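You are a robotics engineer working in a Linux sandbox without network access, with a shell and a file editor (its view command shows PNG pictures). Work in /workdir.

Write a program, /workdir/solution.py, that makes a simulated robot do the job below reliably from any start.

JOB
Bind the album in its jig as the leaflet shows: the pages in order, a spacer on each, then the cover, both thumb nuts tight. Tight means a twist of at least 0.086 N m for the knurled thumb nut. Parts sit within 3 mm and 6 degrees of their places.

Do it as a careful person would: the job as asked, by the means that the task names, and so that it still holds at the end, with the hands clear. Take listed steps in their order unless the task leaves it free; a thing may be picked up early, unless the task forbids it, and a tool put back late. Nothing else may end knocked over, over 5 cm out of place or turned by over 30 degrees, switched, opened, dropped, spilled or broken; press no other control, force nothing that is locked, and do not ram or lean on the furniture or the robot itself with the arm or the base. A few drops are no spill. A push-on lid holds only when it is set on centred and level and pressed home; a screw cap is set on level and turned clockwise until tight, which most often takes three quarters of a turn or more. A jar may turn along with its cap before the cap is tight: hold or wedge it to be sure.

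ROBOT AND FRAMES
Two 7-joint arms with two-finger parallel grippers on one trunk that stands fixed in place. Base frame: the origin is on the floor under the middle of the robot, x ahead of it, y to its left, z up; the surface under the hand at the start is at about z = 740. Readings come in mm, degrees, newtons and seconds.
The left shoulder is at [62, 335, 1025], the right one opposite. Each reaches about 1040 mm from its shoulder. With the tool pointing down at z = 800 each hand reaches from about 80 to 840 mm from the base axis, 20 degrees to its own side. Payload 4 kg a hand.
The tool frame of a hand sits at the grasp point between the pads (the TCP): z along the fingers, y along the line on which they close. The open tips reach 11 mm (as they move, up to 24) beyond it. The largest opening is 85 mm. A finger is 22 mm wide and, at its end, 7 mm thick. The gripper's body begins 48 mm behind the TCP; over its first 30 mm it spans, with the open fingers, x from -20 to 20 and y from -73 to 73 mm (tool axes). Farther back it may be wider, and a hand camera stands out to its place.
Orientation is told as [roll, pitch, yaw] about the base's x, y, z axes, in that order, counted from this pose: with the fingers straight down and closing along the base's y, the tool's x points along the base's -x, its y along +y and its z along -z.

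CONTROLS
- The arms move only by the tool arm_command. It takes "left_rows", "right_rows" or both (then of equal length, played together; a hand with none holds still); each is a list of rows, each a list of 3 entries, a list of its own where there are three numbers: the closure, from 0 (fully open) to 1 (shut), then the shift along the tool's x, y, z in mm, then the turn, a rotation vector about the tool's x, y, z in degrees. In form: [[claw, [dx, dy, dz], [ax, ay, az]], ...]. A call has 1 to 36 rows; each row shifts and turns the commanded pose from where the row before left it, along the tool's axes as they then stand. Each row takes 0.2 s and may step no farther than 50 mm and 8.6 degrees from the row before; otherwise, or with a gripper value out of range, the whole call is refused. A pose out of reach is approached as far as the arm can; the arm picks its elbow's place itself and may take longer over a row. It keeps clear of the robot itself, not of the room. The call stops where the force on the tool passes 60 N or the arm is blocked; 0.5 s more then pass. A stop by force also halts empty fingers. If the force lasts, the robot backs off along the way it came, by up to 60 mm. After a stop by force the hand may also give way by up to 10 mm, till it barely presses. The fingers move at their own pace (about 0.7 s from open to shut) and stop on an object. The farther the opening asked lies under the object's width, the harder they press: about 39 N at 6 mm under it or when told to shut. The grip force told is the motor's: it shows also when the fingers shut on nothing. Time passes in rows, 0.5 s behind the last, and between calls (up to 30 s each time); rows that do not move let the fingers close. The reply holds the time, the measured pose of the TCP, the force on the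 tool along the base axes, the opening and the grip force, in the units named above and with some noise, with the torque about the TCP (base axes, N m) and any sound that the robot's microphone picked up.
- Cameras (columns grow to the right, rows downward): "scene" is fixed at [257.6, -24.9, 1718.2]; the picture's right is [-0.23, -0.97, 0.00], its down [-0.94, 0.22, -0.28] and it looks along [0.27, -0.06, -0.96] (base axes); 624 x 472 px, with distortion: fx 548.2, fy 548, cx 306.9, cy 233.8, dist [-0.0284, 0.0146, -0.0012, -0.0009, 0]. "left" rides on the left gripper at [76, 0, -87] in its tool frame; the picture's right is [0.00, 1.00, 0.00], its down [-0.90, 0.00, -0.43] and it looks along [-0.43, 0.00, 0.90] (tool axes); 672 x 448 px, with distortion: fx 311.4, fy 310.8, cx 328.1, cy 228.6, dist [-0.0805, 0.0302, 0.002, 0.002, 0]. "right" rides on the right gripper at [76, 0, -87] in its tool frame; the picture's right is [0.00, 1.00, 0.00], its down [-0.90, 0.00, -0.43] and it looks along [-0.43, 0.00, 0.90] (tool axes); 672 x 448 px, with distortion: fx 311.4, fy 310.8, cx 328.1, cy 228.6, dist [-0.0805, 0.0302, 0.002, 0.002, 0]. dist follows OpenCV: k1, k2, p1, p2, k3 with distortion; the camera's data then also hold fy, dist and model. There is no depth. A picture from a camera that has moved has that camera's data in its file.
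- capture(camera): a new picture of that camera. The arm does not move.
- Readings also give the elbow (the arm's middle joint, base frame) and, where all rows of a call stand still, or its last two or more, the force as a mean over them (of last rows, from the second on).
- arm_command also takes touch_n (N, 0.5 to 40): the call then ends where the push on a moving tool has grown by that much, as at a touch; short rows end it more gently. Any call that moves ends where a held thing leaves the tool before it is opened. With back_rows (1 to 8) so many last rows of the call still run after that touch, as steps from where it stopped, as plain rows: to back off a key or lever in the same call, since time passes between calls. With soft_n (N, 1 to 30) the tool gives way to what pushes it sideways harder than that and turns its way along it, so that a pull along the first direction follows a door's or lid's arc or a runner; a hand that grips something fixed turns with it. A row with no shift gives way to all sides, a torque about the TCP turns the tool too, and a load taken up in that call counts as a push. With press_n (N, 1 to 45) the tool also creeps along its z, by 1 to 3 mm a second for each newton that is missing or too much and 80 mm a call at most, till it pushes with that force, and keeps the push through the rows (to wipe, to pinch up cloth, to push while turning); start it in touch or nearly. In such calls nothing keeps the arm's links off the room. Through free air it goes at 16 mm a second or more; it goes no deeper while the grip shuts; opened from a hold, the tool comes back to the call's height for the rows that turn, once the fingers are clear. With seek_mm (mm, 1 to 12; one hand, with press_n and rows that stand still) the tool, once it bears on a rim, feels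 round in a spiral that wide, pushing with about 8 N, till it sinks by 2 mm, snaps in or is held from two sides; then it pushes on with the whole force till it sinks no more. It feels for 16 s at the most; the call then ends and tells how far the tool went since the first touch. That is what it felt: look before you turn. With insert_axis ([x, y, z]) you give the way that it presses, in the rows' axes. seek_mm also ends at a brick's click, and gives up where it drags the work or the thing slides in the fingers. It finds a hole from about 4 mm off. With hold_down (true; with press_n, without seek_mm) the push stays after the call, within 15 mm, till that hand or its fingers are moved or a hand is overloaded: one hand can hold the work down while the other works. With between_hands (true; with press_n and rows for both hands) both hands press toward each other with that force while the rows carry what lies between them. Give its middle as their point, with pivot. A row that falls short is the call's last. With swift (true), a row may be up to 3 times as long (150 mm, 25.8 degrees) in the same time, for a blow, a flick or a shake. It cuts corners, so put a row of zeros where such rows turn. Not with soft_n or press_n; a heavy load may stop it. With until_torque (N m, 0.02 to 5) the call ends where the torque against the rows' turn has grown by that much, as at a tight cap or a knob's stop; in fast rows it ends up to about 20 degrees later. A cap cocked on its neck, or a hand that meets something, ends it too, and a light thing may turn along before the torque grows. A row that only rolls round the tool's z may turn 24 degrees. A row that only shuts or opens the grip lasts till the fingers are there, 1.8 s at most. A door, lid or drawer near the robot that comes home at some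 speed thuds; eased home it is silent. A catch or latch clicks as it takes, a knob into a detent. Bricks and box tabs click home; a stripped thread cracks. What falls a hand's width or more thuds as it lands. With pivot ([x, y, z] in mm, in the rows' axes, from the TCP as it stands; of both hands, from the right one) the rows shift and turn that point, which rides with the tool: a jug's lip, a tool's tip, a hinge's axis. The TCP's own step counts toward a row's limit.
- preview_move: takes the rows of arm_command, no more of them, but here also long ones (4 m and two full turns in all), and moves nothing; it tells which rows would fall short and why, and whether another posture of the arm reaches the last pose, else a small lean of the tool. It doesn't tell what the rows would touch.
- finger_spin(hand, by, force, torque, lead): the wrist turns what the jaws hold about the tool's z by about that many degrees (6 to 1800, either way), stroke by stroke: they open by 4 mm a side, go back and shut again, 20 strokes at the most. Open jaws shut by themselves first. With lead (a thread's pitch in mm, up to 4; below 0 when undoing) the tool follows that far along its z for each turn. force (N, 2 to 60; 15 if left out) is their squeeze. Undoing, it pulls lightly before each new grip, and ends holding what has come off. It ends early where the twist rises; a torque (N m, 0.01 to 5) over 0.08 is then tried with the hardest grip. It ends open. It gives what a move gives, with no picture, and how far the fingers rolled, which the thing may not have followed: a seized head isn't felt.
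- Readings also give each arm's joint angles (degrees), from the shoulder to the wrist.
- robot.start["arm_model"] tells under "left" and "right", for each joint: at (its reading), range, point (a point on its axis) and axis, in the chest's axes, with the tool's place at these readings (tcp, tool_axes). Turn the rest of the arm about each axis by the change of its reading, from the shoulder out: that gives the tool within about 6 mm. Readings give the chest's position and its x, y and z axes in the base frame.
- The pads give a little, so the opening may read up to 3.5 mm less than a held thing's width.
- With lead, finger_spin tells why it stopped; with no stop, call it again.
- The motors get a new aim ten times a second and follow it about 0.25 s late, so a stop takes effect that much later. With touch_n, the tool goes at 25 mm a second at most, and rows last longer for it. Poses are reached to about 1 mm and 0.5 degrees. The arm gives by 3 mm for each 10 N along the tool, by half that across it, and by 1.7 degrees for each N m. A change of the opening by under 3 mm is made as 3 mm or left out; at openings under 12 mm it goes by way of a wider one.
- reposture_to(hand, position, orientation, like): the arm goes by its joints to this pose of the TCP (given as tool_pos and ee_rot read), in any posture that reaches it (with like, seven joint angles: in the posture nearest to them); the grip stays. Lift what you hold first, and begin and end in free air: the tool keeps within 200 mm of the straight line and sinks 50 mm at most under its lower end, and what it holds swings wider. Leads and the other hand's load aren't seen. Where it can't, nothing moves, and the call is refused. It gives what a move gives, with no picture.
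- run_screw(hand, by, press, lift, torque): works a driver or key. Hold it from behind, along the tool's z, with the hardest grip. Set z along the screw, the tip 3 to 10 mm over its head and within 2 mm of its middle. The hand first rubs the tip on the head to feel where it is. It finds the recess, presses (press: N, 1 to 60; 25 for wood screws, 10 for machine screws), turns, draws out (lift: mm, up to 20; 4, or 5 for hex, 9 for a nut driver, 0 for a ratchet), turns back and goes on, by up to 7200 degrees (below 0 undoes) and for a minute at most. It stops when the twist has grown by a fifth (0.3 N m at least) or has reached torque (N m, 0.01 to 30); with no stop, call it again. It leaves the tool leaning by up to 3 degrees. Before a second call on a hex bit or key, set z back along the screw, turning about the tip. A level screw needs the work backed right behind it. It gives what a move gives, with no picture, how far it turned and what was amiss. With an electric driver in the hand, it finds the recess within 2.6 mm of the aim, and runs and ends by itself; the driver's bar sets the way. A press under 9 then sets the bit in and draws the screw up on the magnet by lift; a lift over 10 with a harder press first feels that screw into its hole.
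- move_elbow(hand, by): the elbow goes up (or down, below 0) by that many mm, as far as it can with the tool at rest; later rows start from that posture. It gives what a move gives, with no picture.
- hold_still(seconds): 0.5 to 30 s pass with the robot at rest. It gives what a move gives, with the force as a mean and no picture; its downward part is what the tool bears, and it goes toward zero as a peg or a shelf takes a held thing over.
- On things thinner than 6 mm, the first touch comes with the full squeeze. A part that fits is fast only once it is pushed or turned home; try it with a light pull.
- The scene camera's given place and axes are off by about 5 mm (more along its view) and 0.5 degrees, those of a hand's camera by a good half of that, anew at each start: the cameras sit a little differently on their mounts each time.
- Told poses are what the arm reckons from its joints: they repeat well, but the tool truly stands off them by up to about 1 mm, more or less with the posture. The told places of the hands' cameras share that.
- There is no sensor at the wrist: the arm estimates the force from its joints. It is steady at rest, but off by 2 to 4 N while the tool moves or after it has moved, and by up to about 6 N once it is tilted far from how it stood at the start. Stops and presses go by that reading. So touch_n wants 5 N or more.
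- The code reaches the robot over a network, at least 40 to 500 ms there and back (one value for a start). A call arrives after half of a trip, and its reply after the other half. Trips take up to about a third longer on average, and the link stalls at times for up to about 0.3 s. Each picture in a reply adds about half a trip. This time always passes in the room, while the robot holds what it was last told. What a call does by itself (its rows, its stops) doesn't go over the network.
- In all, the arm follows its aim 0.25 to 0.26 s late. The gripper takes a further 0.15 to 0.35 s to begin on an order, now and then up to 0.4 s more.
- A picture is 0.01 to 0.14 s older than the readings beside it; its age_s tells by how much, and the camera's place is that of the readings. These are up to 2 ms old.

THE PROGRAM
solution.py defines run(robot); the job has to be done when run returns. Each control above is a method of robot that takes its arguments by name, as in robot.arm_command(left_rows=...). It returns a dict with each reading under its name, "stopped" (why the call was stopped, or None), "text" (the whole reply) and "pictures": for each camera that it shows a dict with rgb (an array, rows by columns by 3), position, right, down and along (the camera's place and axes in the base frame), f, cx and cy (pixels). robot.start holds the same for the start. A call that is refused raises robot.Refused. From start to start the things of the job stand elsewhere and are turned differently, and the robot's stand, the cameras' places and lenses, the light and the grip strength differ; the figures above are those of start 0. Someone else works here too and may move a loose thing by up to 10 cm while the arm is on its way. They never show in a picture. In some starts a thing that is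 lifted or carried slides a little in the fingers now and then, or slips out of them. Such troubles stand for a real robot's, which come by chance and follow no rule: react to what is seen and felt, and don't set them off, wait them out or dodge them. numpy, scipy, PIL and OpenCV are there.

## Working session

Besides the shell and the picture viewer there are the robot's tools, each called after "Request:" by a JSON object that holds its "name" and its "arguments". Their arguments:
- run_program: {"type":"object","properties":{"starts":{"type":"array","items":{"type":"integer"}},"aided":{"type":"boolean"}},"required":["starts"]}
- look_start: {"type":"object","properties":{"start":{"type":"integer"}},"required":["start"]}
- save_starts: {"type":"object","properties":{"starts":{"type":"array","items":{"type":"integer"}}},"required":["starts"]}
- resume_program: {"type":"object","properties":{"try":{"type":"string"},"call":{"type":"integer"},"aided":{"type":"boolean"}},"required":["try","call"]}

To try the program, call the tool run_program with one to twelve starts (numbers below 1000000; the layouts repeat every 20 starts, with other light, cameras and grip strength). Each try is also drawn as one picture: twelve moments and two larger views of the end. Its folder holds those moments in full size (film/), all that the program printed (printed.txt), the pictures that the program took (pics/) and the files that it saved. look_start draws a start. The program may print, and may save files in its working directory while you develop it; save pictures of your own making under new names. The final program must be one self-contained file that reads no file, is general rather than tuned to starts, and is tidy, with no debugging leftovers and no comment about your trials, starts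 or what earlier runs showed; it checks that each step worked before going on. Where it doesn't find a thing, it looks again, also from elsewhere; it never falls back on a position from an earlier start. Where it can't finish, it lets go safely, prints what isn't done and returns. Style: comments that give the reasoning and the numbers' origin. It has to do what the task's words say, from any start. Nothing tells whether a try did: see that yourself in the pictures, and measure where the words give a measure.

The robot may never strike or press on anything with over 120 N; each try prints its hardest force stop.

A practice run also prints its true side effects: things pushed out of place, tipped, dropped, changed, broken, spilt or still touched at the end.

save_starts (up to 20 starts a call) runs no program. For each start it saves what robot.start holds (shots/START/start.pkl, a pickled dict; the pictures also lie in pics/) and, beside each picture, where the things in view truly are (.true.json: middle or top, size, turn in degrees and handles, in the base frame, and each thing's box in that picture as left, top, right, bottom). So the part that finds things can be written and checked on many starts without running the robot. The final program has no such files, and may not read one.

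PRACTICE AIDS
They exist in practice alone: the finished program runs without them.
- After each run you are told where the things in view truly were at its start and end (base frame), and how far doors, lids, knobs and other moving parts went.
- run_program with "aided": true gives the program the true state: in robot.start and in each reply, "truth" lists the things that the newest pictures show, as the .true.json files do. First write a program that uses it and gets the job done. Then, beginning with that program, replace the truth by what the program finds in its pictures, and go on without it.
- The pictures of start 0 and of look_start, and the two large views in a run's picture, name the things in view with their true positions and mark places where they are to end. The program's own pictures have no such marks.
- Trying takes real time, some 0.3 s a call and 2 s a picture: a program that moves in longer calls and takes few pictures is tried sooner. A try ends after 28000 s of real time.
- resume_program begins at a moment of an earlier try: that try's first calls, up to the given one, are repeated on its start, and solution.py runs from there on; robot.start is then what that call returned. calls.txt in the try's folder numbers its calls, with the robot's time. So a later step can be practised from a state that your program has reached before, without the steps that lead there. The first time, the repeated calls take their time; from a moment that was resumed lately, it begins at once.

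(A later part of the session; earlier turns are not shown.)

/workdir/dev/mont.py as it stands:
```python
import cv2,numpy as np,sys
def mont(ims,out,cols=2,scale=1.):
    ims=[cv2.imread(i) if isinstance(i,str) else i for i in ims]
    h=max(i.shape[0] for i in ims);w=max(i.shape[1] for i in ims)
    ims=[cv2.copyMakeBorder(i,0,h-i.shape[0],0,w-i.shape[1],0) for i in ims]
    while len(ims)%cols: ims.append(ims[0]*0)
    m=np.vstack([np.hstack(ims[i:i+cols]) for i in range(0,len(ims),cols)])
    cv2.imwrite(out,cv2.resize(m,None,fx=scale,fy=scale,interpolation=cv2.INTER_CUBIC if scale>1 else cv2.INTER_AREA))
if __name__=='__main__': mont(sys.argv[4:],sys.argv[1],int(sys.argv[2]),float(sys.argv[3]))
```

View /tmp/m.png

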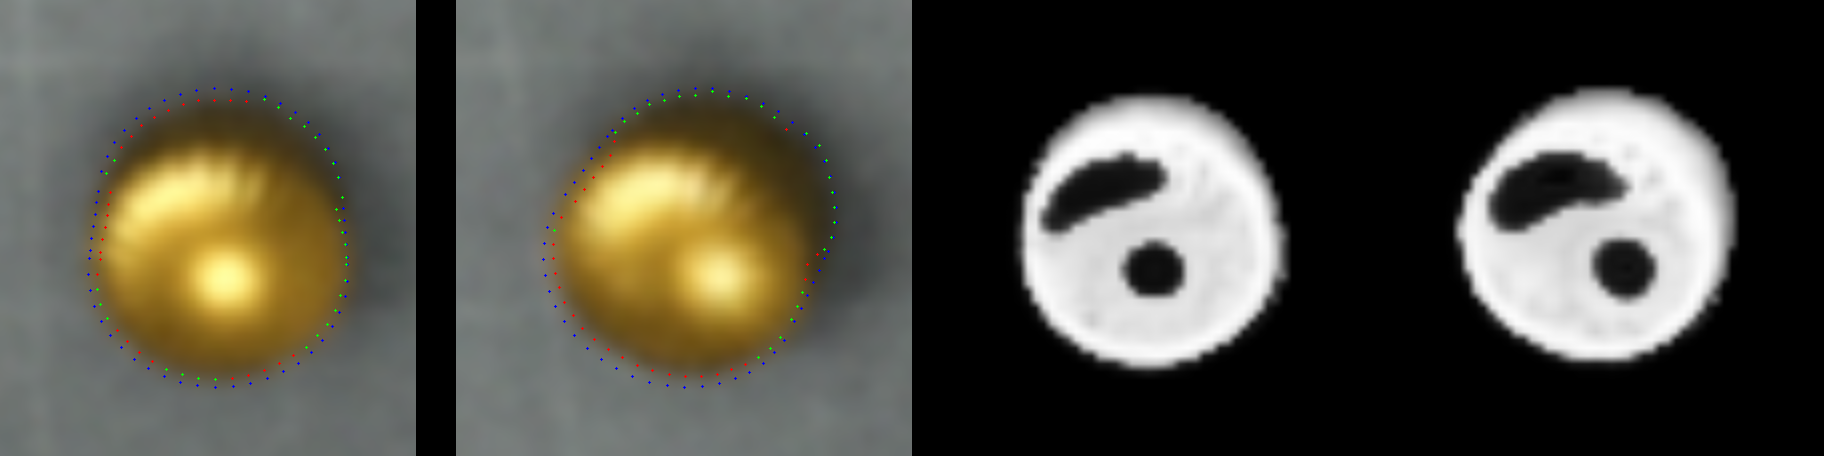

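View /workdir/runs/016_start20/film.png

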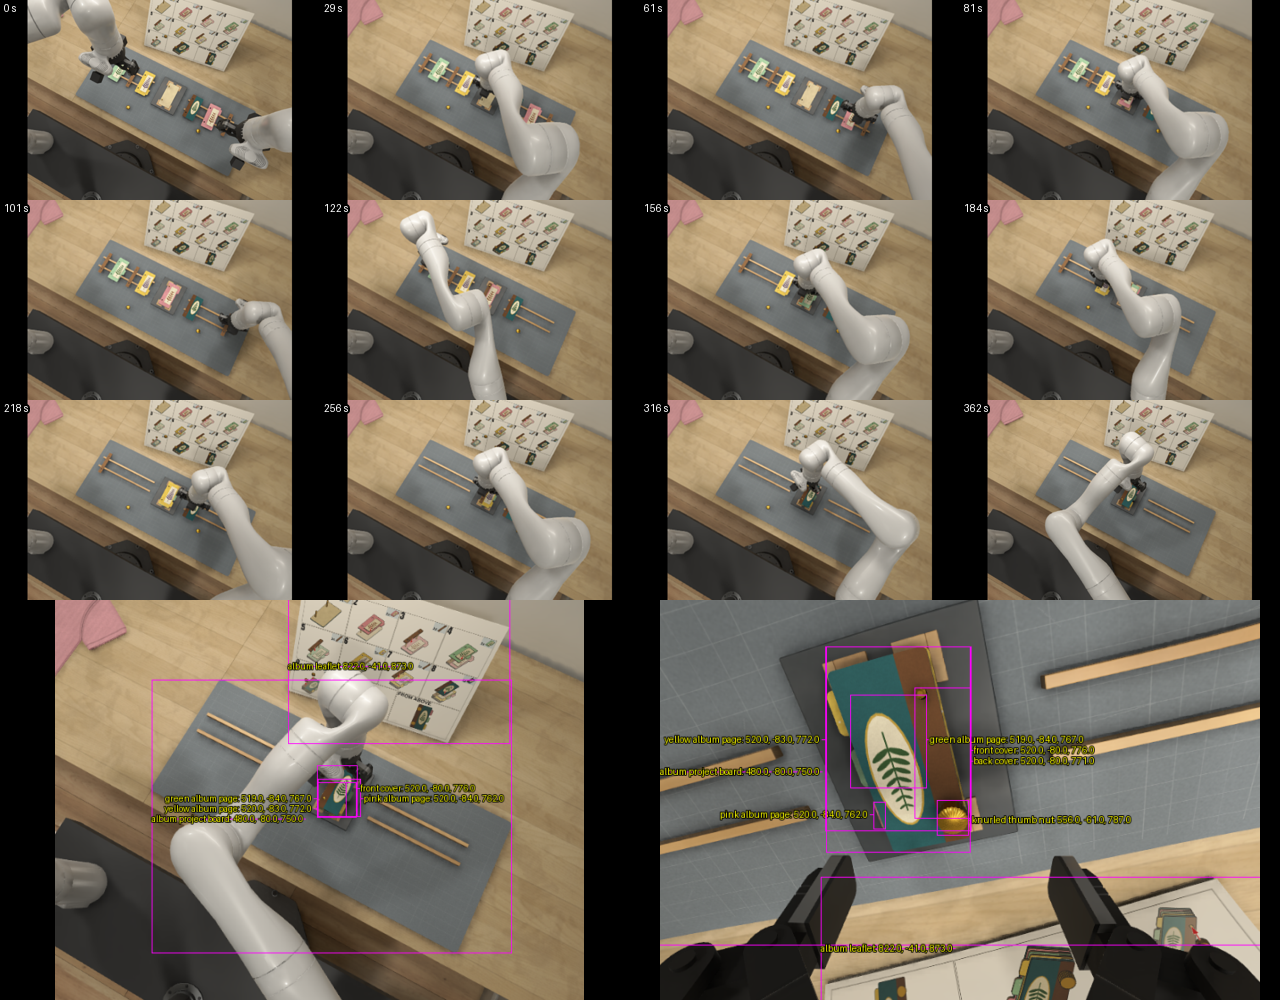

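```bash
cd /workdir && cat mk.sh && cat src/a_see.py
```

```text
cat src/a_see.py src/b_move.py src/c_job.py "$@" > solution.py; python3 -c "import ast;ast.parse(open('solution.py').read())"; wc -l solution.py
"""Bind the album: pages, spacers and cover onto the two posts, then both thumb nuts.

Everything is found with the hand cameras: first roughly, by colour in a picture
flattened onto the table, then exactly, by fitting the thing's edges. Lengths are
in mm and angles in degrees; a pose is a 4 x 4 matrix in the base frame.
"""
import cv2
import numpy as np
from scipy.spatial.transform import Rotation


# ---------------------------------------------------------------- geometry

def shift(x=0.0, y=0.0, z=0.0):
    pose = np.eye(4)
    pose[:3, 3] = x, y, z
    return pose


def turn(x=0.0, y=0.0, z=0.0):
    """The pose that turns by this rotation vector."""
    pose = np.eye(4)
    pose[:3, :3] = Rotation.from_rotvec([x, y, z], degrees=True).as_matrix()
    return pose


def nudge(step):
    """The pose of three shifts and three turns."""
    return shift(*step[:3]) @ turn(*step[3:])


def carry(pose, points):
    return np.asarray(points, float) @ pose[:3, :3].T + pose[:3, 3]


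def place(pose):
    return pose[:3, 3]


def heading(pose):
    return np.degrees(np.arctan2(pose[1, 0], pose[0, 0]))


def tilt(pose):
    return np.degrees(np.arccos(np.clip(pose[2, 2], -1, 1)))


def level(position, yaw=0.0):
    return shift(*position) @ turn(z=yaw)


def unit(vectors):
    return vectors / np.maximum(np.linalg.norm(vectors, axis=-1, keepdims=True), 1e-9)


def apart(a, b):
    """Distance of two poses on the table's plane."""
    return np.linalg.norm(a[:2, 3] - b[:2, 3])


inverse = np.linalg.inv


# ---------------------------------------------------------------- the things

# Colours are log ratios to the grey-blue mat, which cancels exposure and colour
# cast: (red - green, blue - green, green) as measured in pictures of many lights,
# then the spread of each. Brass mirrors its surroundings, hence its wide spread.
MATERIALS = {
    "mat": ((0.0, 0.0, 0.0), (0.04, 0.04, 0.15)),
    "plate": ((0.02, -0.02, -0.45), (0.04, 0.04, 0.15)),
    "pink": ((0.40, 0.0, 0.2), (0.06, 0.05, 0.15)),
    "green": ((-0.13, -0.21, 0.52), (0.04, 0.05, 0.15)),
    "yellow": ((0.15, -0.68, 0.5), (0.05, 0.1, 0.12)),
    "teal": ((-0.55, -0.01, -0.24), (0.12, 0.06, 0.15)),
    "brown": ((0.37, -0.38, -0.27), (0.06, 0.05, 0.2)),
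    "cream": ((0.11, -0.2, 0.5), (0.04, 0.07, 0.15)),
    "wood": ((0.21, -0.3, 0.25), (0.05, 0.05, 0.15)),
    "brass": ((0.26, -0.85, -0.2), (0.07, 0.2, 0.35)),
}


class Outline:
    """Points on the edges of something flat, with what lies inside of each."""

    SPACING = 2.0

    def __init__(self):
        self.rows = []

    def line(self, a, b, z, wall, material):
        """An edge from a to b with the material on its left and a wall under it."""
        a, b = np.array(a, float), np.array(b, float)
        count = max(2, int(np.linalg.norm(b - a) / self.SPACING))
        du, dv = unit(b - a)
        for s in (np.arange(count) + 0.5) / count:
            self.rows.append(([*(a + s * (b - a)), z], [dv, -du, 0], wall, material))

    def hole(self, u, wall, material):
        for a in np.radians(np.arange(0, 360, 18)):
            c, s = np.cos(a), np.sin(a)
            self.rows.append(([u + HOLE_RADIUS * c, HOLE_RADIUS * s, 0], [-c, -s, 0], wall, material))

    def edges(self, eye):
        """Points, tangents, outward normals, doubt (mm) and materials, as seen from eye.

        Where the wall under an edge shows, either of its rims may be the one that
        stands out, so the middle is taken and the wall's width counts as doubt.
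        """
        points, normals, wall, materials = (np.array(column) for column in zip(*self.rows))
        facing = np.maximum((unit(eye - points) * normals).sum(1), 0)
        points[:, 2] -= wall / 2 * (facing > 0)
        return points, np.cross([0, 0, 1], normals), normals, wall * facing / 2, materials


def cylinder_edges(eye, u, radius, bottom, top):
    """The silhouette of an upright brass cylinder, in the form of Outline.edges."""
    toward = eye[:2] - [u, 0]
    bearing = np.arctan2(toward[1], toward[0])
    graze = np.arccos(min(1.0, radius / np.linalg.norm(toward)))
    rows = []
    for a in np.linspace(-np.pi, np.pi, max(16, int(5 * radius)), endpoint=False):
        normal = np.array([np.cos(bearing + a), np.sin(bearing + a), 0])
        # Near side: the rim farther from the eye's height bounds the picture.
        for z, outward in ((top, 1), (bottom, -1)):
            if (abs(a) < graze) != (outward * (eye[2] - z) > 0):
                rows.append(([u, 0, z] + radius * normal, np.cross([0, 0, 1], normal),
                             normal + [0, 0, outward]))
    if graze > 0.3:
        for a in (bearing - graze, bearing + graze):
            normal = np.array([np.cos(a), np.sin(a), 0])
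            for z in np.arange(bottom + 1, top, 2.0):
                rows.append(([u, 0, z] + radius * normal, [0, 0, 1], normal))
    points, tangents, normals = (np.array(column, float) for column in zip(*rows))
    return points, tangents, normals, np.full(len(rows), 0.1), np.full(len(rows), "brass")


def join_edges(*sets):
    return tuple(np.concatenate(column) for column in zip(*sets))


# Measured on close pictures and by touch. A part's frame lies on its top face,
# midway between its holes; u (x) runs along the spine and v (y) points off it.
POST_U = 36.0
HOLE_RADIUS = 3.0
POST_RADIUS = 2.4
POST_HEIGHT = 26.0      # over the back cover
BACK_OVER_MAT = 12.0
RAIL_OVER_MAT = 10.0
PHOTO_HEIGHT = 3.0
PHOTO_V = (-42.0, -12.0)
NUT_RADIUS = 9.0
NUT_HEIGHT = 12.0


class Part:
    """A page, a spacer or the cover: a flat piece with two holes."""

    def __init__(self, name, material, thickness, half=58.0, low=-46.0, tab=None, band=None):
        self.name, self.thickness = name, thickness
        self.half, self.low, self.high, self.tab = half, low, 8.0, tab
        self.symmetric = low == -self.high
        self.has_photo = tab is not None
        spine = band or material
        self.outline = outline = Outline()
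        r = 3.0   # the corners are rounded
        high = self.high

        def edge(a, b, inside):
            outline.line(a, b, 0, thickness, inside)

        edge((half - r, high), (r - half, high), spine)
        for u in (-POST_U, POST_U):
            outline.hole(u, thickness, spine)
        ends = [(low + r, -10, material), (-8, high - r, band)] if band else [(low + r, high - r, material)]
        for v0, v1, inside in ends:
            edge((half, v0), (half, v1), inside)
            edge((-half, v1), (-half, v0), inside)
        # Patches (material, u0, u1, v0, v1) make the template of the rough search.
        if self.has_photo:
            edge((r - half, low), (tab - 14, low), material)
            edge((tab + 14, low), (half - r, low), material)
            edge((tab - 10, low - 8), (tab + 10, low - 8), material)
            self.patches = [(material, -half, half, -11, high), (material, tab - 13, tab + 13, low - 8, low),
                            (material, -half, -44, low, high), (material, 44, half, low, high)]
        else:
            edge((r - half, low), (half - r, low), material)
            self.patches = [(spine, -half, half, -8, high)]
        if band:
            self.patches += [(material, -half, -34, low, -9), (material, 34, half, low, -9)]
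        self.box = (-half, half, low - 8 * self.has_photo, high)
        self.middle = np.array([0, (low + high) / 2, 0])

    def edges(self, eye):
        return self.outline.edges(eye)

    def span(self, u):
        """From where to where in v the fingers meet the part when they stand at u."""
        on_tab = self.has_photo and abs(u - self.tab) < 24
        return self.low - 8 * on_tab, self.high


class Jig:
    """The plate with its corner brackets, and the back cover with the posts."""

    name = "jig"
    symmetric = False
    middle = np.array([0, -19.0, 0])
    box = (-75, 75, -78, 40)
    patches = [("cream", -56, 56, -44, 6), ("plate", -75, 75, 17, 40), ("plate", -75, 75, -78, -55)]

    def __init__(self):
        self.outline = outline = Outline()
        for su in (-1, 1):
            for sv in (-1, 1):
                def edge(a, b, z, wall, material):
                    ends = [(su * u, sv * v - 19) for u, v in (a, b)]
                    outline.line(*ends[::su * sv], z, wall, material)
                edge((75.8, 0), (75.8, 58), -3.5, 9, "plate")
                edge((74, 59.7), (0, 59.7), -3.5, 9, "plate")
                edge((65.5, 9), (65.5, 33), -0.5, 3, "wood")
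                edge((64, 34.5), (40, 34.5), -0.5, 3, "wood")
                edge((58, 0), (58, 6), 0, 3, "cream")
                edge((36, 27), (0, 27), 0, 3, "cream")

    def edges(self, eye):
        return join_edges(self.outline.edges(eye),
                          *(cylinder_edges(eye, u, POST_RADIUS, 0, POST_HEIGHT - 1.5) for u in (-POST_U, POST_U)))


class Nut:
    """A thumb nut; its frame lies in its middle, z along its axis."""

    name = "nut"
    symmetric = True
    middle = np.zeros(3)
    box = (-9, 9, -9, 9)
    patches = [("brass", -7, 7, -7, 7)]

    def edges(self, eye):
        return cylinder_edges(eye, 0, NUT_RADIUS, -NUT_HEIGHT / 2, NUT_HEIGHT / 2)


JIG, NUT = Jig(), Nut()
PINK = Part("pink page", "pink", 2.0, tab=36.0)
GREEN = Part("green page", "green", 2.0, tab=0.0)
YELLOW = Part("yellow page", "yellow", 2.0, tab=-36.0)
SPACER = Part("spacer", "brown", 3.0, half=56.0, low=-8.0)
COVER = Part("cover", "teal", 3.0, band="brown")
LEAFLET_ORDER = (PINK, SPACER, GREEN, SPACER, YELLOW, SPACER, COVER)


# ---------------------------------------------------------------- seeing

def fingertip(opening):
    """How far the tips reach beyond the TCP: they swing on 57 mm links, 11 to 24.3 mm."""
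    return np.sqrt(57.15 ** 2 - (opening / 2 - 5.6) ** 2) - 32.85


def log_colour(rgb):
    """(red - green, blue - green, green) in logs; the 8 tames the grain of dark pixels."""
    r, g, b = np.moveaxis(np.log(np.asarray(rgb, np.float32) + 8), -1, 0)
    return np.stack([r - g, b - g, g], -1)


class View:
    """One picture of a hand camera. mount is that camera's error on its hand, shared by its views."""

    def __init__(self, picture, tool, opening, mount):
        self.rgb = cv2.GaussianBlur(picture["rgb"].astype(np.float32), (0, 0), 0.7)
        self.focal = np.array([picture["f"], picture.get("fy", picture["f"])])
        self.centre = np.array([picture["cx"], picture["cy"]])
        self.distortion = np.array(picture.get("dist", np.zeros(5)), float)
        axes = np.array([picture["right"], picture["down"], picture["along"]], float).T
        self.told = shift(*picture["position"])
        self.told[:3, :3] = Rotation.from_matrix(axes).as_matrix()
        self.tool, self.mount = tool, mount
        self.free = self.past_fingers(opening)
        self.colours = log_colour(self.rgb)
        self.mat = self.mat_colour()
        self.likeness = self.material_maps()

    def camera(self, mount=None):
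        return self.told @ nudge(self.mount if mount is None else mount)

    def project(self, points, mount=None):
        q = carry(inverse(self.camera(mount)), points)
        depth = np.maximum(q[..., 2], 1.0)
        x, y = q[..., 0] / depth, q[..., 1] / depth
        k1, k2, p1, p2, k3 = self.distortion
        r2 = np.minimum(x * x + y * y, 3.0)   # the lens model holds inside the picture only
        gain = 1 + r2 * (k1 + r2 * (k2 + r2 * k3))
        return np.stack([x * gain + 2 * p1 * x * y + p2 * (r2 + 2 * x * x),
                         y * gain + p1 * (r2 + 2 * y * y) + 2 * p2 * x * y], -1) * self.focal + self.centre

    @staticmethod
    def sample(image, pixels):
        pixels = np.clip(pixels, -9, 9999).astype(np.float32)
        return cv2.remap(image, pixels[..., 0], pixels[..., 1], cv2.INTER_LINEAR)

    def past_fingers(self, opening):
        """1 where the picture shows the room, 0 where it shows the gripper."""
        free = np.ones(self.rgb.shape[:2], np.float32)
        inner, tip = opening / 2, fingertip(opening)
        pad = [(x, inner + y, z) for x in (-11.5, 11.5) for y, z in
               ((0, tip), (8.5, tip), (0, tip - 38), (15, tip - 38))]
        links = [(x, y, z) for x in (-20, 20) for y, z in
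                 ((inner + 2, tip - 40), (inner + 28, tip - 40), (5, -62), (75, -62))]
        for side in (-1, 1):
            for solid in (pad, links):
                corners = self.project(carry(self.tool, np.array(solid) * [1, side, 1]))
                cv2.fillConvexPoly(free, cv2.convexHull(corners.astype(np.int32)), 0)
        return cv2.erode(free, np.ones((5, 5), np.uint8), borderValue=0)

    def mat_colour(self):
        """The mat is the commonest hue among the bluer pixels of middling brightness."""
        colours = self.colours[::3, ::3][self.free[::3, ::3] > 0]
        colours = colours[colours[:, 2] > np.percentile(colours[:, 2], 90) - 0.7]
        warmth = colours[:, 0] - colours[:, 1]
        colours = colours[warmth < np.percentile(warmth, 90) - 0.2] if np.ptp(np.percentile(warmth, [10, 90])) > 0.25 else colours
        bins = np.arange(-0.5, 0.5, 0.02)
        counts = cv2.GaussianBlur(np.histogram2d(colours[:, 0], colours[:, 1], [bins, bins])[0], (0, 0), 1)
        hue = bins[list(np.unravel_index(counts.argmax(), counts.shape))] + 0.01
        return np.median(colours[np.abs(colours[:, :2] - hue).max(1) < 0.04], 0)

    def material_maps(self):
        """For each material and pixel, 0 to 1: near its colour, and no nearer to another's.

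        Each colour is tried in shade and in light, where a channel may run into white.
        """
        misfit = {}
        for material, (ratio, spread) in MATERIALS.items():
            red, blue, green = self.mat + ratio
            tries = []
            for light, white in ((-0.25, 255), (-0.1, 255), (0.05, 255), (0.05, 235)):
                rgb = np.exp(green + light + np.array([red, 0, blue])) - 8
                off = (self.colours - log_colour(np.clip(rgb, 0, white))) / np.float32(spread)
                tries.append(np.einsum("ijk,ijk->ij", off, off))
            misfit[material] = np.min(tries, 0)
        least = np.min(list(misfit.values()), 0)
        return {material: np.exp(-m / 18 - (m - least) / 4) * self.free for material, m in misfit.items()}

    def search(self, shape, around, radius):
        """Rough poses of a shape at the height of around, as (score, pose), the best first.

        The score is the share of the shape that has its colours, less the share of
        a ring round it that has them too.
        """
        cell = 2.0 if radius < 150 or shape is NUT else 3.0
        u0, u1, v0, v1 = shape.box
        mid = np.array([(u0 + u1) / 2, (v0 + v1) / 2, 0])
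        half = int((np.hypot(u1 - u0, v1 - v0) / 2 + 10) / cell)
        steps = np.arange(-int(radius / cell) - half, int(radius / cell) + half + 1) * cell
        grid = np.stack(np.meshgrid(steps, steps, [0.0], indexing="ij"), -1)[:, :, 0] + around
        pixels = self.project(grid)
        maps = {m: self.sample(self.likeness[m], pixels) for m in {patch[0] for patch in shape.patches}}
        local = np.stack(np.meshgrid(*[np.arange(-half, half + 1) * cell] * 2, [0.0], indexing="ij"), -1)[:, :, 0]
        best, best_yaw = np.full(grid.shape[:2], -1.0, np.float32), np.zeros(grid.shape[:2])
        yaws = [0] if shape is NUT else range(-90, 90, 6) if shape.symmetric or shape is JIG else range(-180, 180, 6)
        for yaw in yaws:
            u, v, _ = np.moveaxis(carry(turn(z=-yaw), local) + mid, -1, 0)

            def within(a0, a1, b0, b1, margin=0):
                return (u >= a0 - margin) & (u <= a1 + margin) & (v >= b0 - margin) & (v <= b1 + margin)

            ring = within(*shape.box, 9) & ~within(*shape.box, 4)
            score = 0
            for material, image in maps.items():
                inside = np.any([within(*patch[1:]) for patch in shape.patches if patch[0] == material], 0)
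                template = inside / inside.sum() - (material != "plate") * ring / ring.sum()
                score = score + cv2.filter2D(image, -1, template.astype(np.float32), borderType=cv2.BORDER_CONSTANT) / len(maps)
            best_yaw[score > best] = yaw
            best = np.maximum(best, score)
        best[np.linalg.norm(grid - around, axis=-1) > radius] = -1
        found = []
        while best.max() > 0.25 and len(found) < 8:
            at = np.unravel_index(best.argmax(), best.shape)
            pose = level(grid[at], best_yaw[at]) @ shift(*-mid)
            found.append((best[at], pose))
            u, v, _ = np.moveaxis(carry(inverse(pose), grid) - mid, -1, 0)
            best[(np.abs(u) < (u1 - u0) * 0.8) & (np.abs(v) < (v1 - v0) * 0.8)] = -1
        return found

    def match(self, shape, pose, reach):
        """Look across each of the shape's edges, reach mm either way, for where its material ends.

        Gives the model points, the edge pixels found, their normals, the doubt in
        pixels, and how many points were in view at all.
        """
        eye = place(inverse(pose) @ self.camera())
        points, tangents, normals, doubt, materials = shape.edges(eye)
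        pixels, ahead, outside = (self.project(carry(pose, p)) for p in (points, points + tangents, points + normals))
        across = unit(ahead - pixels) @ [[0, 1], [-1, 0]]
        across *= np.sign((across * (outside - pixels)).sum(1))[:, None]
        scale = self.focal[0] / np.linalg.norm(eye)   # pixels a mm
        span = max(2.0, reach * scale)
        offsets = np.arange(-np.ceil(span) - 3, np.ceil(span) + 3.1, 0.5)
        line = pixels[:, None] + offsets[None, :, None] * across[:, None]
        like = np.zeros(line.shape[:2], np.float32)
        for material in set(materials):
            like[materials == material] = self.sample(self.likeness[material], line[materials == material])
        rgb, free = self.sample(self.rgb, line), self.sample(self.free, line)
        contrast = np.linalg.norm(rgb[:, 8:-4] - rgb[:, 4:-8], axis=-1)
        inner, outer = np.maximum(like[:, :-12], like[:, 2:-10]), like[:, 12:]
        offsets = offsets[6:-6]
        score = (np.sqrt(contrast) * inner * (1 - 0.7 * outer) * (free[:, 4:-8] * free[:, 8:-4] > 0.99)
                 * np.exp(-0.5 * (offsets / span) ** 2))
        # The colours choose the edge; the steepest spot beside it gives its place.
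        near = np.abs(offsets - offsets[score.argmax(1)][:, None]) <= 1.5
        peak = (contrast * near).argmax(1)
        weight = np.maximum(contrast - 0.6 * contrast[np.arange(len(peak)), peak][:, None], 0)
        weight *= np.abs(offsets - offsets[peak][:, None]) <= 2
        offset = (weight * offsets).sum(1) / np.maximum(weight.sum(1), 1e-6)
        seen = free[:, free.shape[1] // 2] > 0.99
        good = seen & (score.max(1) > 0.7)
        return (points[good], (pixels + offset[:, None] * across)[good], across[good],
                np.hypot(0.35, doubt[good] * scale), seen.sum(), len(seen))


ANYHOW = (20, 20, 20, 15, 15, 15)       # how far a fit may leave its guess: mm and degrees
UPRIGHT = (20, 20, 20, 0.01, 0.01, 15)
FLAT = (20, 20, 0.01, 0.01, 0.01, 15)
FIXED = (0.001,) * 6
MOUNT_ERROR = np.array([3, 3, 3, 0.4, 0.4, 0.4])   # as the robot's description gives it


def fit(views, shape, guess, slack=ANYHOW, reaches=(6, 4, 2, 1, 1), calibrate=False):
    """The pose that lays the shape's edges on the pictures', and the share of them that agree.

    With calibrate, the camera's error on its mount is solved for as well, and kept.
    """
    mount = views[0].mount
    # All points of a picture share the error of the arm's told pose, some twenty
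    # times what their number suggests; the mount's prior is raised to match.
    prior = np.r_[slack, MOUNT_ERROR / 20] if calibrate else np.array(slack, float)
    x = np.r_[np.zeros(6), mount] if calibrate else np.zeros(6)

    def posed(x):
        return guess @ shift(*shape.middle) @ nudge(x[:6]) @ shift(*-shape.middle)

    def misses(x):
        return np.concatenate([
            ((view.project(carry(posed(x), points), x[6:] if calibrate else None) - pixels) * across).sum(1) / doubt
            for view, (points, pixels, across, doubt, _, _) in zip(views, matches)])

    for reach in reaches:
        matches = [view.match(shape, posed(x), reach) for view in views]
        if sum(len(m[0]) for m in matches) < 12:
            return guess, 0.0
        for _ in range(4):
            miss = misses(x)
            slope = np.stack([(misses(x + 0.01 * e) - miss) / 0.01 for e in np.eye(len(x))], 1)
            weight = 1 / (1 + (miss / (1.5 * reach)) ** 2) ** 2
            x = x - np.linalg.solve(slope.T @ (slope * weight[:, None]) + np.diag(prior ** -2.0),
                                    slope.T @ (weight * miss) + x / prior ** 2)
        if calibrate:
            mount[:] = x[6:]
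    # At least half of the outline has to be in view for a full mark.
    due = sum(max(m[4], m[5] / 2) for m in matches)
    return posed(x), (np.abs(misses(x)) < 2.5).sum() / due
```

```bash
cd /workdir && cat src/b_move.py && cat dev/debug.py && cat dev/tc.py
```

```text
# ---------------------------------------------------------------- moving

class Setback(Exception):
    """A step has failed; another look and another try may cure it."""


DOWN = turn(x=180)          # fingers down and closing along y, the camera on the far side
CAMERA_IN_TOOL = (76, 0, -87)
WRIST_BEHIND_TCP = 309.0
WRIST_REACH = 705.0         # from the shoulder; the stretched arm makes 733
FINGER_HALF_WIDTH = 11.0
WIDE = 85.0
TOUCH = 6.0                 # N: just over the drift of the force estimate
POSTURE = [0, 20, 0, 90, 0, 70, 0]   # elbow up, and the wrist's roll in the middle of its range


def pointing(yaw=0.0, lean=0.0):
    """The tool's attitude. A lean tips the fingers toward the camera's side and draws the wrist back."""
    return turn(z=yaw) @ DOWN @ turn(y=lean)


def raised(pose, by):
    return shift(z=by) @ pose


def at_height(pose, z):
    return raised(pose, z - pose[2, 3])


def tip_height(tool, opening):
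    """The height of the fingers' lowest corner."""
    return min(carry(tool, [(sx * FINGER_HALF_WIDTH, sy * (opening / 2 + 3), fingertip(opening))
                            for sx in (-1, 1) for sy in (-1, 1)])[:, 2])


def wrist_yaw(tool):
    """The tool's yaw, counted so that the gap in the wrist's range lies at the ends."""
    return (np.degrees(np.arctan2(tool[0, 1], -tool[1, 1])) + 150) % 360 - 150


class Hand:
    def __init__(self, robot, name, readings):
        self.robot, self.name, self.readings = robot, name, readings
        self.side = 1 if name == "left" else -1
        self.shoulder = np.array([62, 335 * self.side, 1025])
        self.park = shift(330, 480 * self.side, 1050) @ DOWN
        self.mount = np.zeros(6)
        self.calibrated = False
        self.asked = WIDE       # the opening last ordered
        self.held_width = None  # of the thing that should be in the fingers

    def reading(self, key):
        return self.readings[f"{self.name}_{key}"]

    def note(self, reply):
        self.readings.update(reply)
        return reply["stopped"]

    @property
    def pose(self):
        pose = shift(*self.reading("tool_pos"))
        # The robot counts its angles from the pose with the camera on the near side.
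        pose[:3, :3] = Rotation.from_euler("xyz", self.reading("ee_rot"), degrees=True).as_matrix() @ np.diag([-1, 1, -1])
        return pose

    @property
    def holding(self):
        """The pads give by up to 3.5 mm; fingers that have closed on air report no force."""
        return (self.held_width is not None and self.reading("grip_force") > 8
                and abs(self.reading("width") - self.held_width) < 3.5)

    def reaches(self, *poses):
        return all(np.linalg.norm(carry(pose, [0, 0, -WRIST_BEHIND_TCP]) - self.shoulder) < WRIST_REACH for pose in poses)

    def look(self):
        picture = self.robot.capture(camera=self.name)["pictures"][self.name]
        return View(picture, self.pose, self.reading("width"), self.mount)

    def play(self, steps, **options):
        """Run rows, each a shift and a turn in the tool's axes; tells why they stopped, if they did."""
        rows = [[float(np.clip(1 - self.asked / WIDE, 0, 1)), [float(v) for v in step[:3]], [float(v) for v in step[3:]]]
                for step in steps]
        for first in range(0, len(rows), 36):
            stopped = self.note(self.robot.arm_command(**{f"{self.name}_rows": rows[first:first + 36]}, **options))
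            if stopped:
                return stopped
        return None

    def steps_through(self, goals, stride):
        """Rows along straight lines. Yaw is blended by itself, so that the wrist goes the way it can."""
        steps, here = [], self.pose
        for goal in goals:
            yaws = wrist_yaw(here), wrist_yaw(goal)
            start, end = (Rotation.from_matrix((turn(z=-yaw) @ pose)[:3, :3]) for yaw, pose in zip(yaws, (here, goal)))
            tipping = (start.inv() * end).as_rotvec(degrees=True)
            origin, way = place(here), place(goal) - place(here)
            count = int(max(np.linalg.norm(way) / stride, (abs(yaws[1] - yaws[0]) + np.linalg.norm(tipping)) / 8.4)) + 1
            for s in np.arange(1, count + 1) / count:
                there = (level(origin + s * way, yaws[0] + s * (yaws[1] - yaws[0]))
                         @ turn(*start.as_rotvec(degrees=True)) @ turn(*s * tipping))
                step = inverse(here) @ there
                steps.append(np.r_[place(step), Rotation.from_matrix(step[:3, :3]).as_rotvec(degrees=True)])
                here = there
        return steps

    def check_hold(self):
        if self.held_width is not None and not self.holding:
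            self.held_width = None
            raise Setback("it slipped out of the fingers")

    def miss(self, goal):
        """How far the tool is from a pose; a degree counts as a millimetre."""
        error = inverse(self.pose) @ goal
        return max(np.linalg.norm(place(error)), np.degrees(Rotation.from_matrix(error[:3, :3]).magnitude()))

    def move(self, *goals, stride=45.0, opening=None):
        """Go through free air."""
        if opening is not None:
            self.asked = opening
        stopped = self.play(self.steps_through(goals, stride))
        self.check_hold()
        if stopped or self.miss(goals[-1]) > 4:
            raise Setback(f"the {self.name} arm did not get there ({stopped or 'out of reach'})")

    def settle(self, goal):
        """A move lands within about 0.7 mm; the readings are finer, so a poor landing is made again."""
        for _ in range(3):
            if self.miss(goal) < 0.45:
                return
            self.move(goal)

    def feel(self, goal):
        """Creep toward a pose; true if something was touched on the way."""
        stopped = self.play(self.steps_through([goal], 2.0), touch_n=TOUCH)
        self.check_hold()
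        return stopped is not None

    def open(self, opening):
        self.asked, self.held_width = opening, None
        self.play(np.zeros((2, 6)))

    def grip(self, width, squeeze=8.0):
        """Close on something of this width; 6 mm under it gives the full force."""
        self.asked, self.held_width = width - squeeze, width
        self.play(np.zeros((3, 6)))
        if not self.holding:
            self.held_width = None
            raise Setback("the fingers did not get hold of it")

    def take_posture(self):
        """Swing round by the joints, high up and well clear of the other arm and the leaflet."""
        spot = [400, 370 * self.side, 1050]
        here = self.pose
        self.asked = WIDE
        self.play(self.steps_through([shift(*(spot - place(here))) @ here], 45.0))
        self.note(self.robot.reposture_to(hand=self.name, position=spot, orientation=[0, 0, 180], like=POSTURE))


# ======== development wrapper (not part of the final program)
import pickle, traceback, time as _time
np.set_printoptions(precision=2, suppress=True, linewidth=200)
LOG = []; JOB = []
def _six(T): return np.r_[place(T), Rotation.from_matrix(T[:3, :3]).as_rotvec(degrees=True)]
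_out = open('trace.txt', 'w')
def say(*a): print(*a, file=_out, flush=True)
def _fmt(x):
    if isinstance(x, np.ndarray): return str(_six(x) if x.shape == (4, 4) else x)
    if isinstance(x, tuple): return '(' + ' '.join(_fmt(i) for i in x if not isinstance(i, View)) + ')'
    if isinstance(x, float): return '%.2f' % x
    return str(getattr(x, 'name', x if not isinstance(x, (View, list)) else ''))
def _wrap(cls, name, args=True):
    f = getattr(cls, name)
    def g(self, *a, **k):
        try: r = f(self, *a, **k)
        except Exception as e:
            say('%.0f' % JOB[0].right.readings['t'], name, 'RAISED', e); raise
        say('%.0f' % JOB[0].right.readings['t'], name, _fmt(a) if args else '', '->', _fmt(r)); return r
    setattr(cls, name, g)
for _n in 'find_jig calibrate_left survey inspect_part inspect_nut choose_hand pick_part see_in_hand thread_on_posts feel_height stack pick_nut set_nut_on_post screw_down fasten withdraw stand_nut_up shows_hole lay_down check_album'.split():
    if hasattr(Job, _n): _wrap(Job, _n, _n in ('inspect_part', 'inspect_nut', 'stack', 'feel_height', 'screw_down'))
_note = Hand.note
def note(self, r):
    s = _note(self, r)
    if s: say('   stop', self.name, s[:90], self.reading('tool_pos'), self.reading('ft_force'), self.reading('moment'), self.reading('width'))
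    return s
Hand.note = note
def look(self):
    r = self.robot.capture(camera=self.name); pic = r['pictures'][self.name]
    LOG.append(dict(t=self.readings['t'], hand=self.name, pic=pic, tool=self.pose, width=self.reading('width'), mount=self.mount.copy(), truth=r.get('truth'),
                    jig=JOB[0].jig, n=len(JOB[0].stacked), by=traceback.extract_stack()[-2].name))
    say('   look', len(LOG) - 1, self.name, [round(q) for q in self.reading('joint angles')])
    return View(pic, self.pose, self.reading('width'), self.mount)
Hand.look = look
_fit = fit
def fit(views, shape, *a, **k):
    r = _fit(views, shape, *a, **k)
    if k.get('calibrate'): say('   calib', _six(r[0]), '%.2f' % r[1], views[0].mount)
    else: say('   fit', shape.name, _six(r[0]), '%.2f' % r[1])
    return r
_init = Job.__init__
def init(self, robot): _init(self, robot); JOB.append(self)
Job.__init__ = init
_run = run
def run(robot):
    t0 = _time.time()
    try: _run(robot)
    finally:
        pickle.dump(LOG, open('log.pkl', 'wb')); say('real s', _time.time() - t0)
import sys,json,glob,pickle,time; sys.path.insert(0,'src'); sys.path.insert(0,'dev')
from a_see import *
from mont import mont
def tool(r,h):
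    T=shift(*r[h+'_tool_pos']); T[:3,:3]=Rotation.from_euler('xyz',r[h+'_ee_rot'],degrees=True).as_matrix()@np.diag([-1.,1,-1]); return T
def shots(which=None):
  for s in which or sorted(int(d.split('/')[1]) for d in glob.glob('shots/*/start.pkl')):
    S=pickle.load(open('shots/%d/start.pkl'%s,'rb'))
    T=sum([json.load(open(f))['things'] for f in glob.glob('shots/%d/pics/*.true.json'%s)],[])
    jig=[np.array(t['centre'][:2]) for t in T if t['name']=='back cover'][0]
    nuts=list({tuple(t['centre']) for t in T if 'nut' in t['name']})
    for h in ('left','right'):
        yield '%d%s'%(s,h[0]),View(S['pictures'][h],tool(S,h),85,np.zeros(6)),jig,nuts
np.set_printoptions(precision=2,suppress=True,linewidth=170)
CAMT=shift(76,0,-87); CAMT[:3,:3]=Rotation.from_matrix(np.array([[0,1,0],[-0.9,0,-0.43],[-0.43,0,0.9]]).T).as_matrix()
def mkview(pic,w,mount):
    c=shift(*pic['position']); c[:3,:3]=Rotation.from_matrix(np.array([pic['right'],pic['down'],pic['along']],float).T).as_matrix()
    return View(pic,c@inverse(CAMT),w,mount)
def six(T): return np.r_[place(T),Rotation.from_matrix(T[:3,:3]).as_rotvec(degrees=True)]
def draw(v,sh,T,s=3,pad=25):
    im=cv2.resize((v.rgb*(0.6+0.4*v.free[...,None]))[...,::-1].clip(0,255).astype(np.uint8),None,fx=s,fy=s,interpolation=cv2.INTER_CUBIC)
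    P=v.project(carry(T,sh.edges(place(inverse(T)@v.camera()))[0])); m=v.match(sh,T,1)
    for q in P: cv2.circle(im,tuple(((q+.5)*s-.5).round().astype(int).tolist()),1,(255,0,0),-1)
    r=((v.project(carry(T,m[0]))-m[1])*m[2]).sum(1)/m[3]
    for q,e in zip(m[1],r): cv2.circle(im,tuple(((q+.5)*s-.5).round().astype(int).tolist()),1,(0,255,0) if abs(e)<2.5 else (0,0,255),-1)
    a=np.maximum(P.min(0)-pad,0).astype(int)*s; b=(P.max(0)+pad).astype(int)*s
    return im[a[1]:b[1],a[0]:b[0]]
def load(run): return pickle.load(open(glob.glob('runs/%s*/log.pkl'%run)[0],'rb'))
def vw(e,mount=None): return View(e['pic'],e['tool'],e['width'],e['mount'].copy() if mount is None else mount)
```

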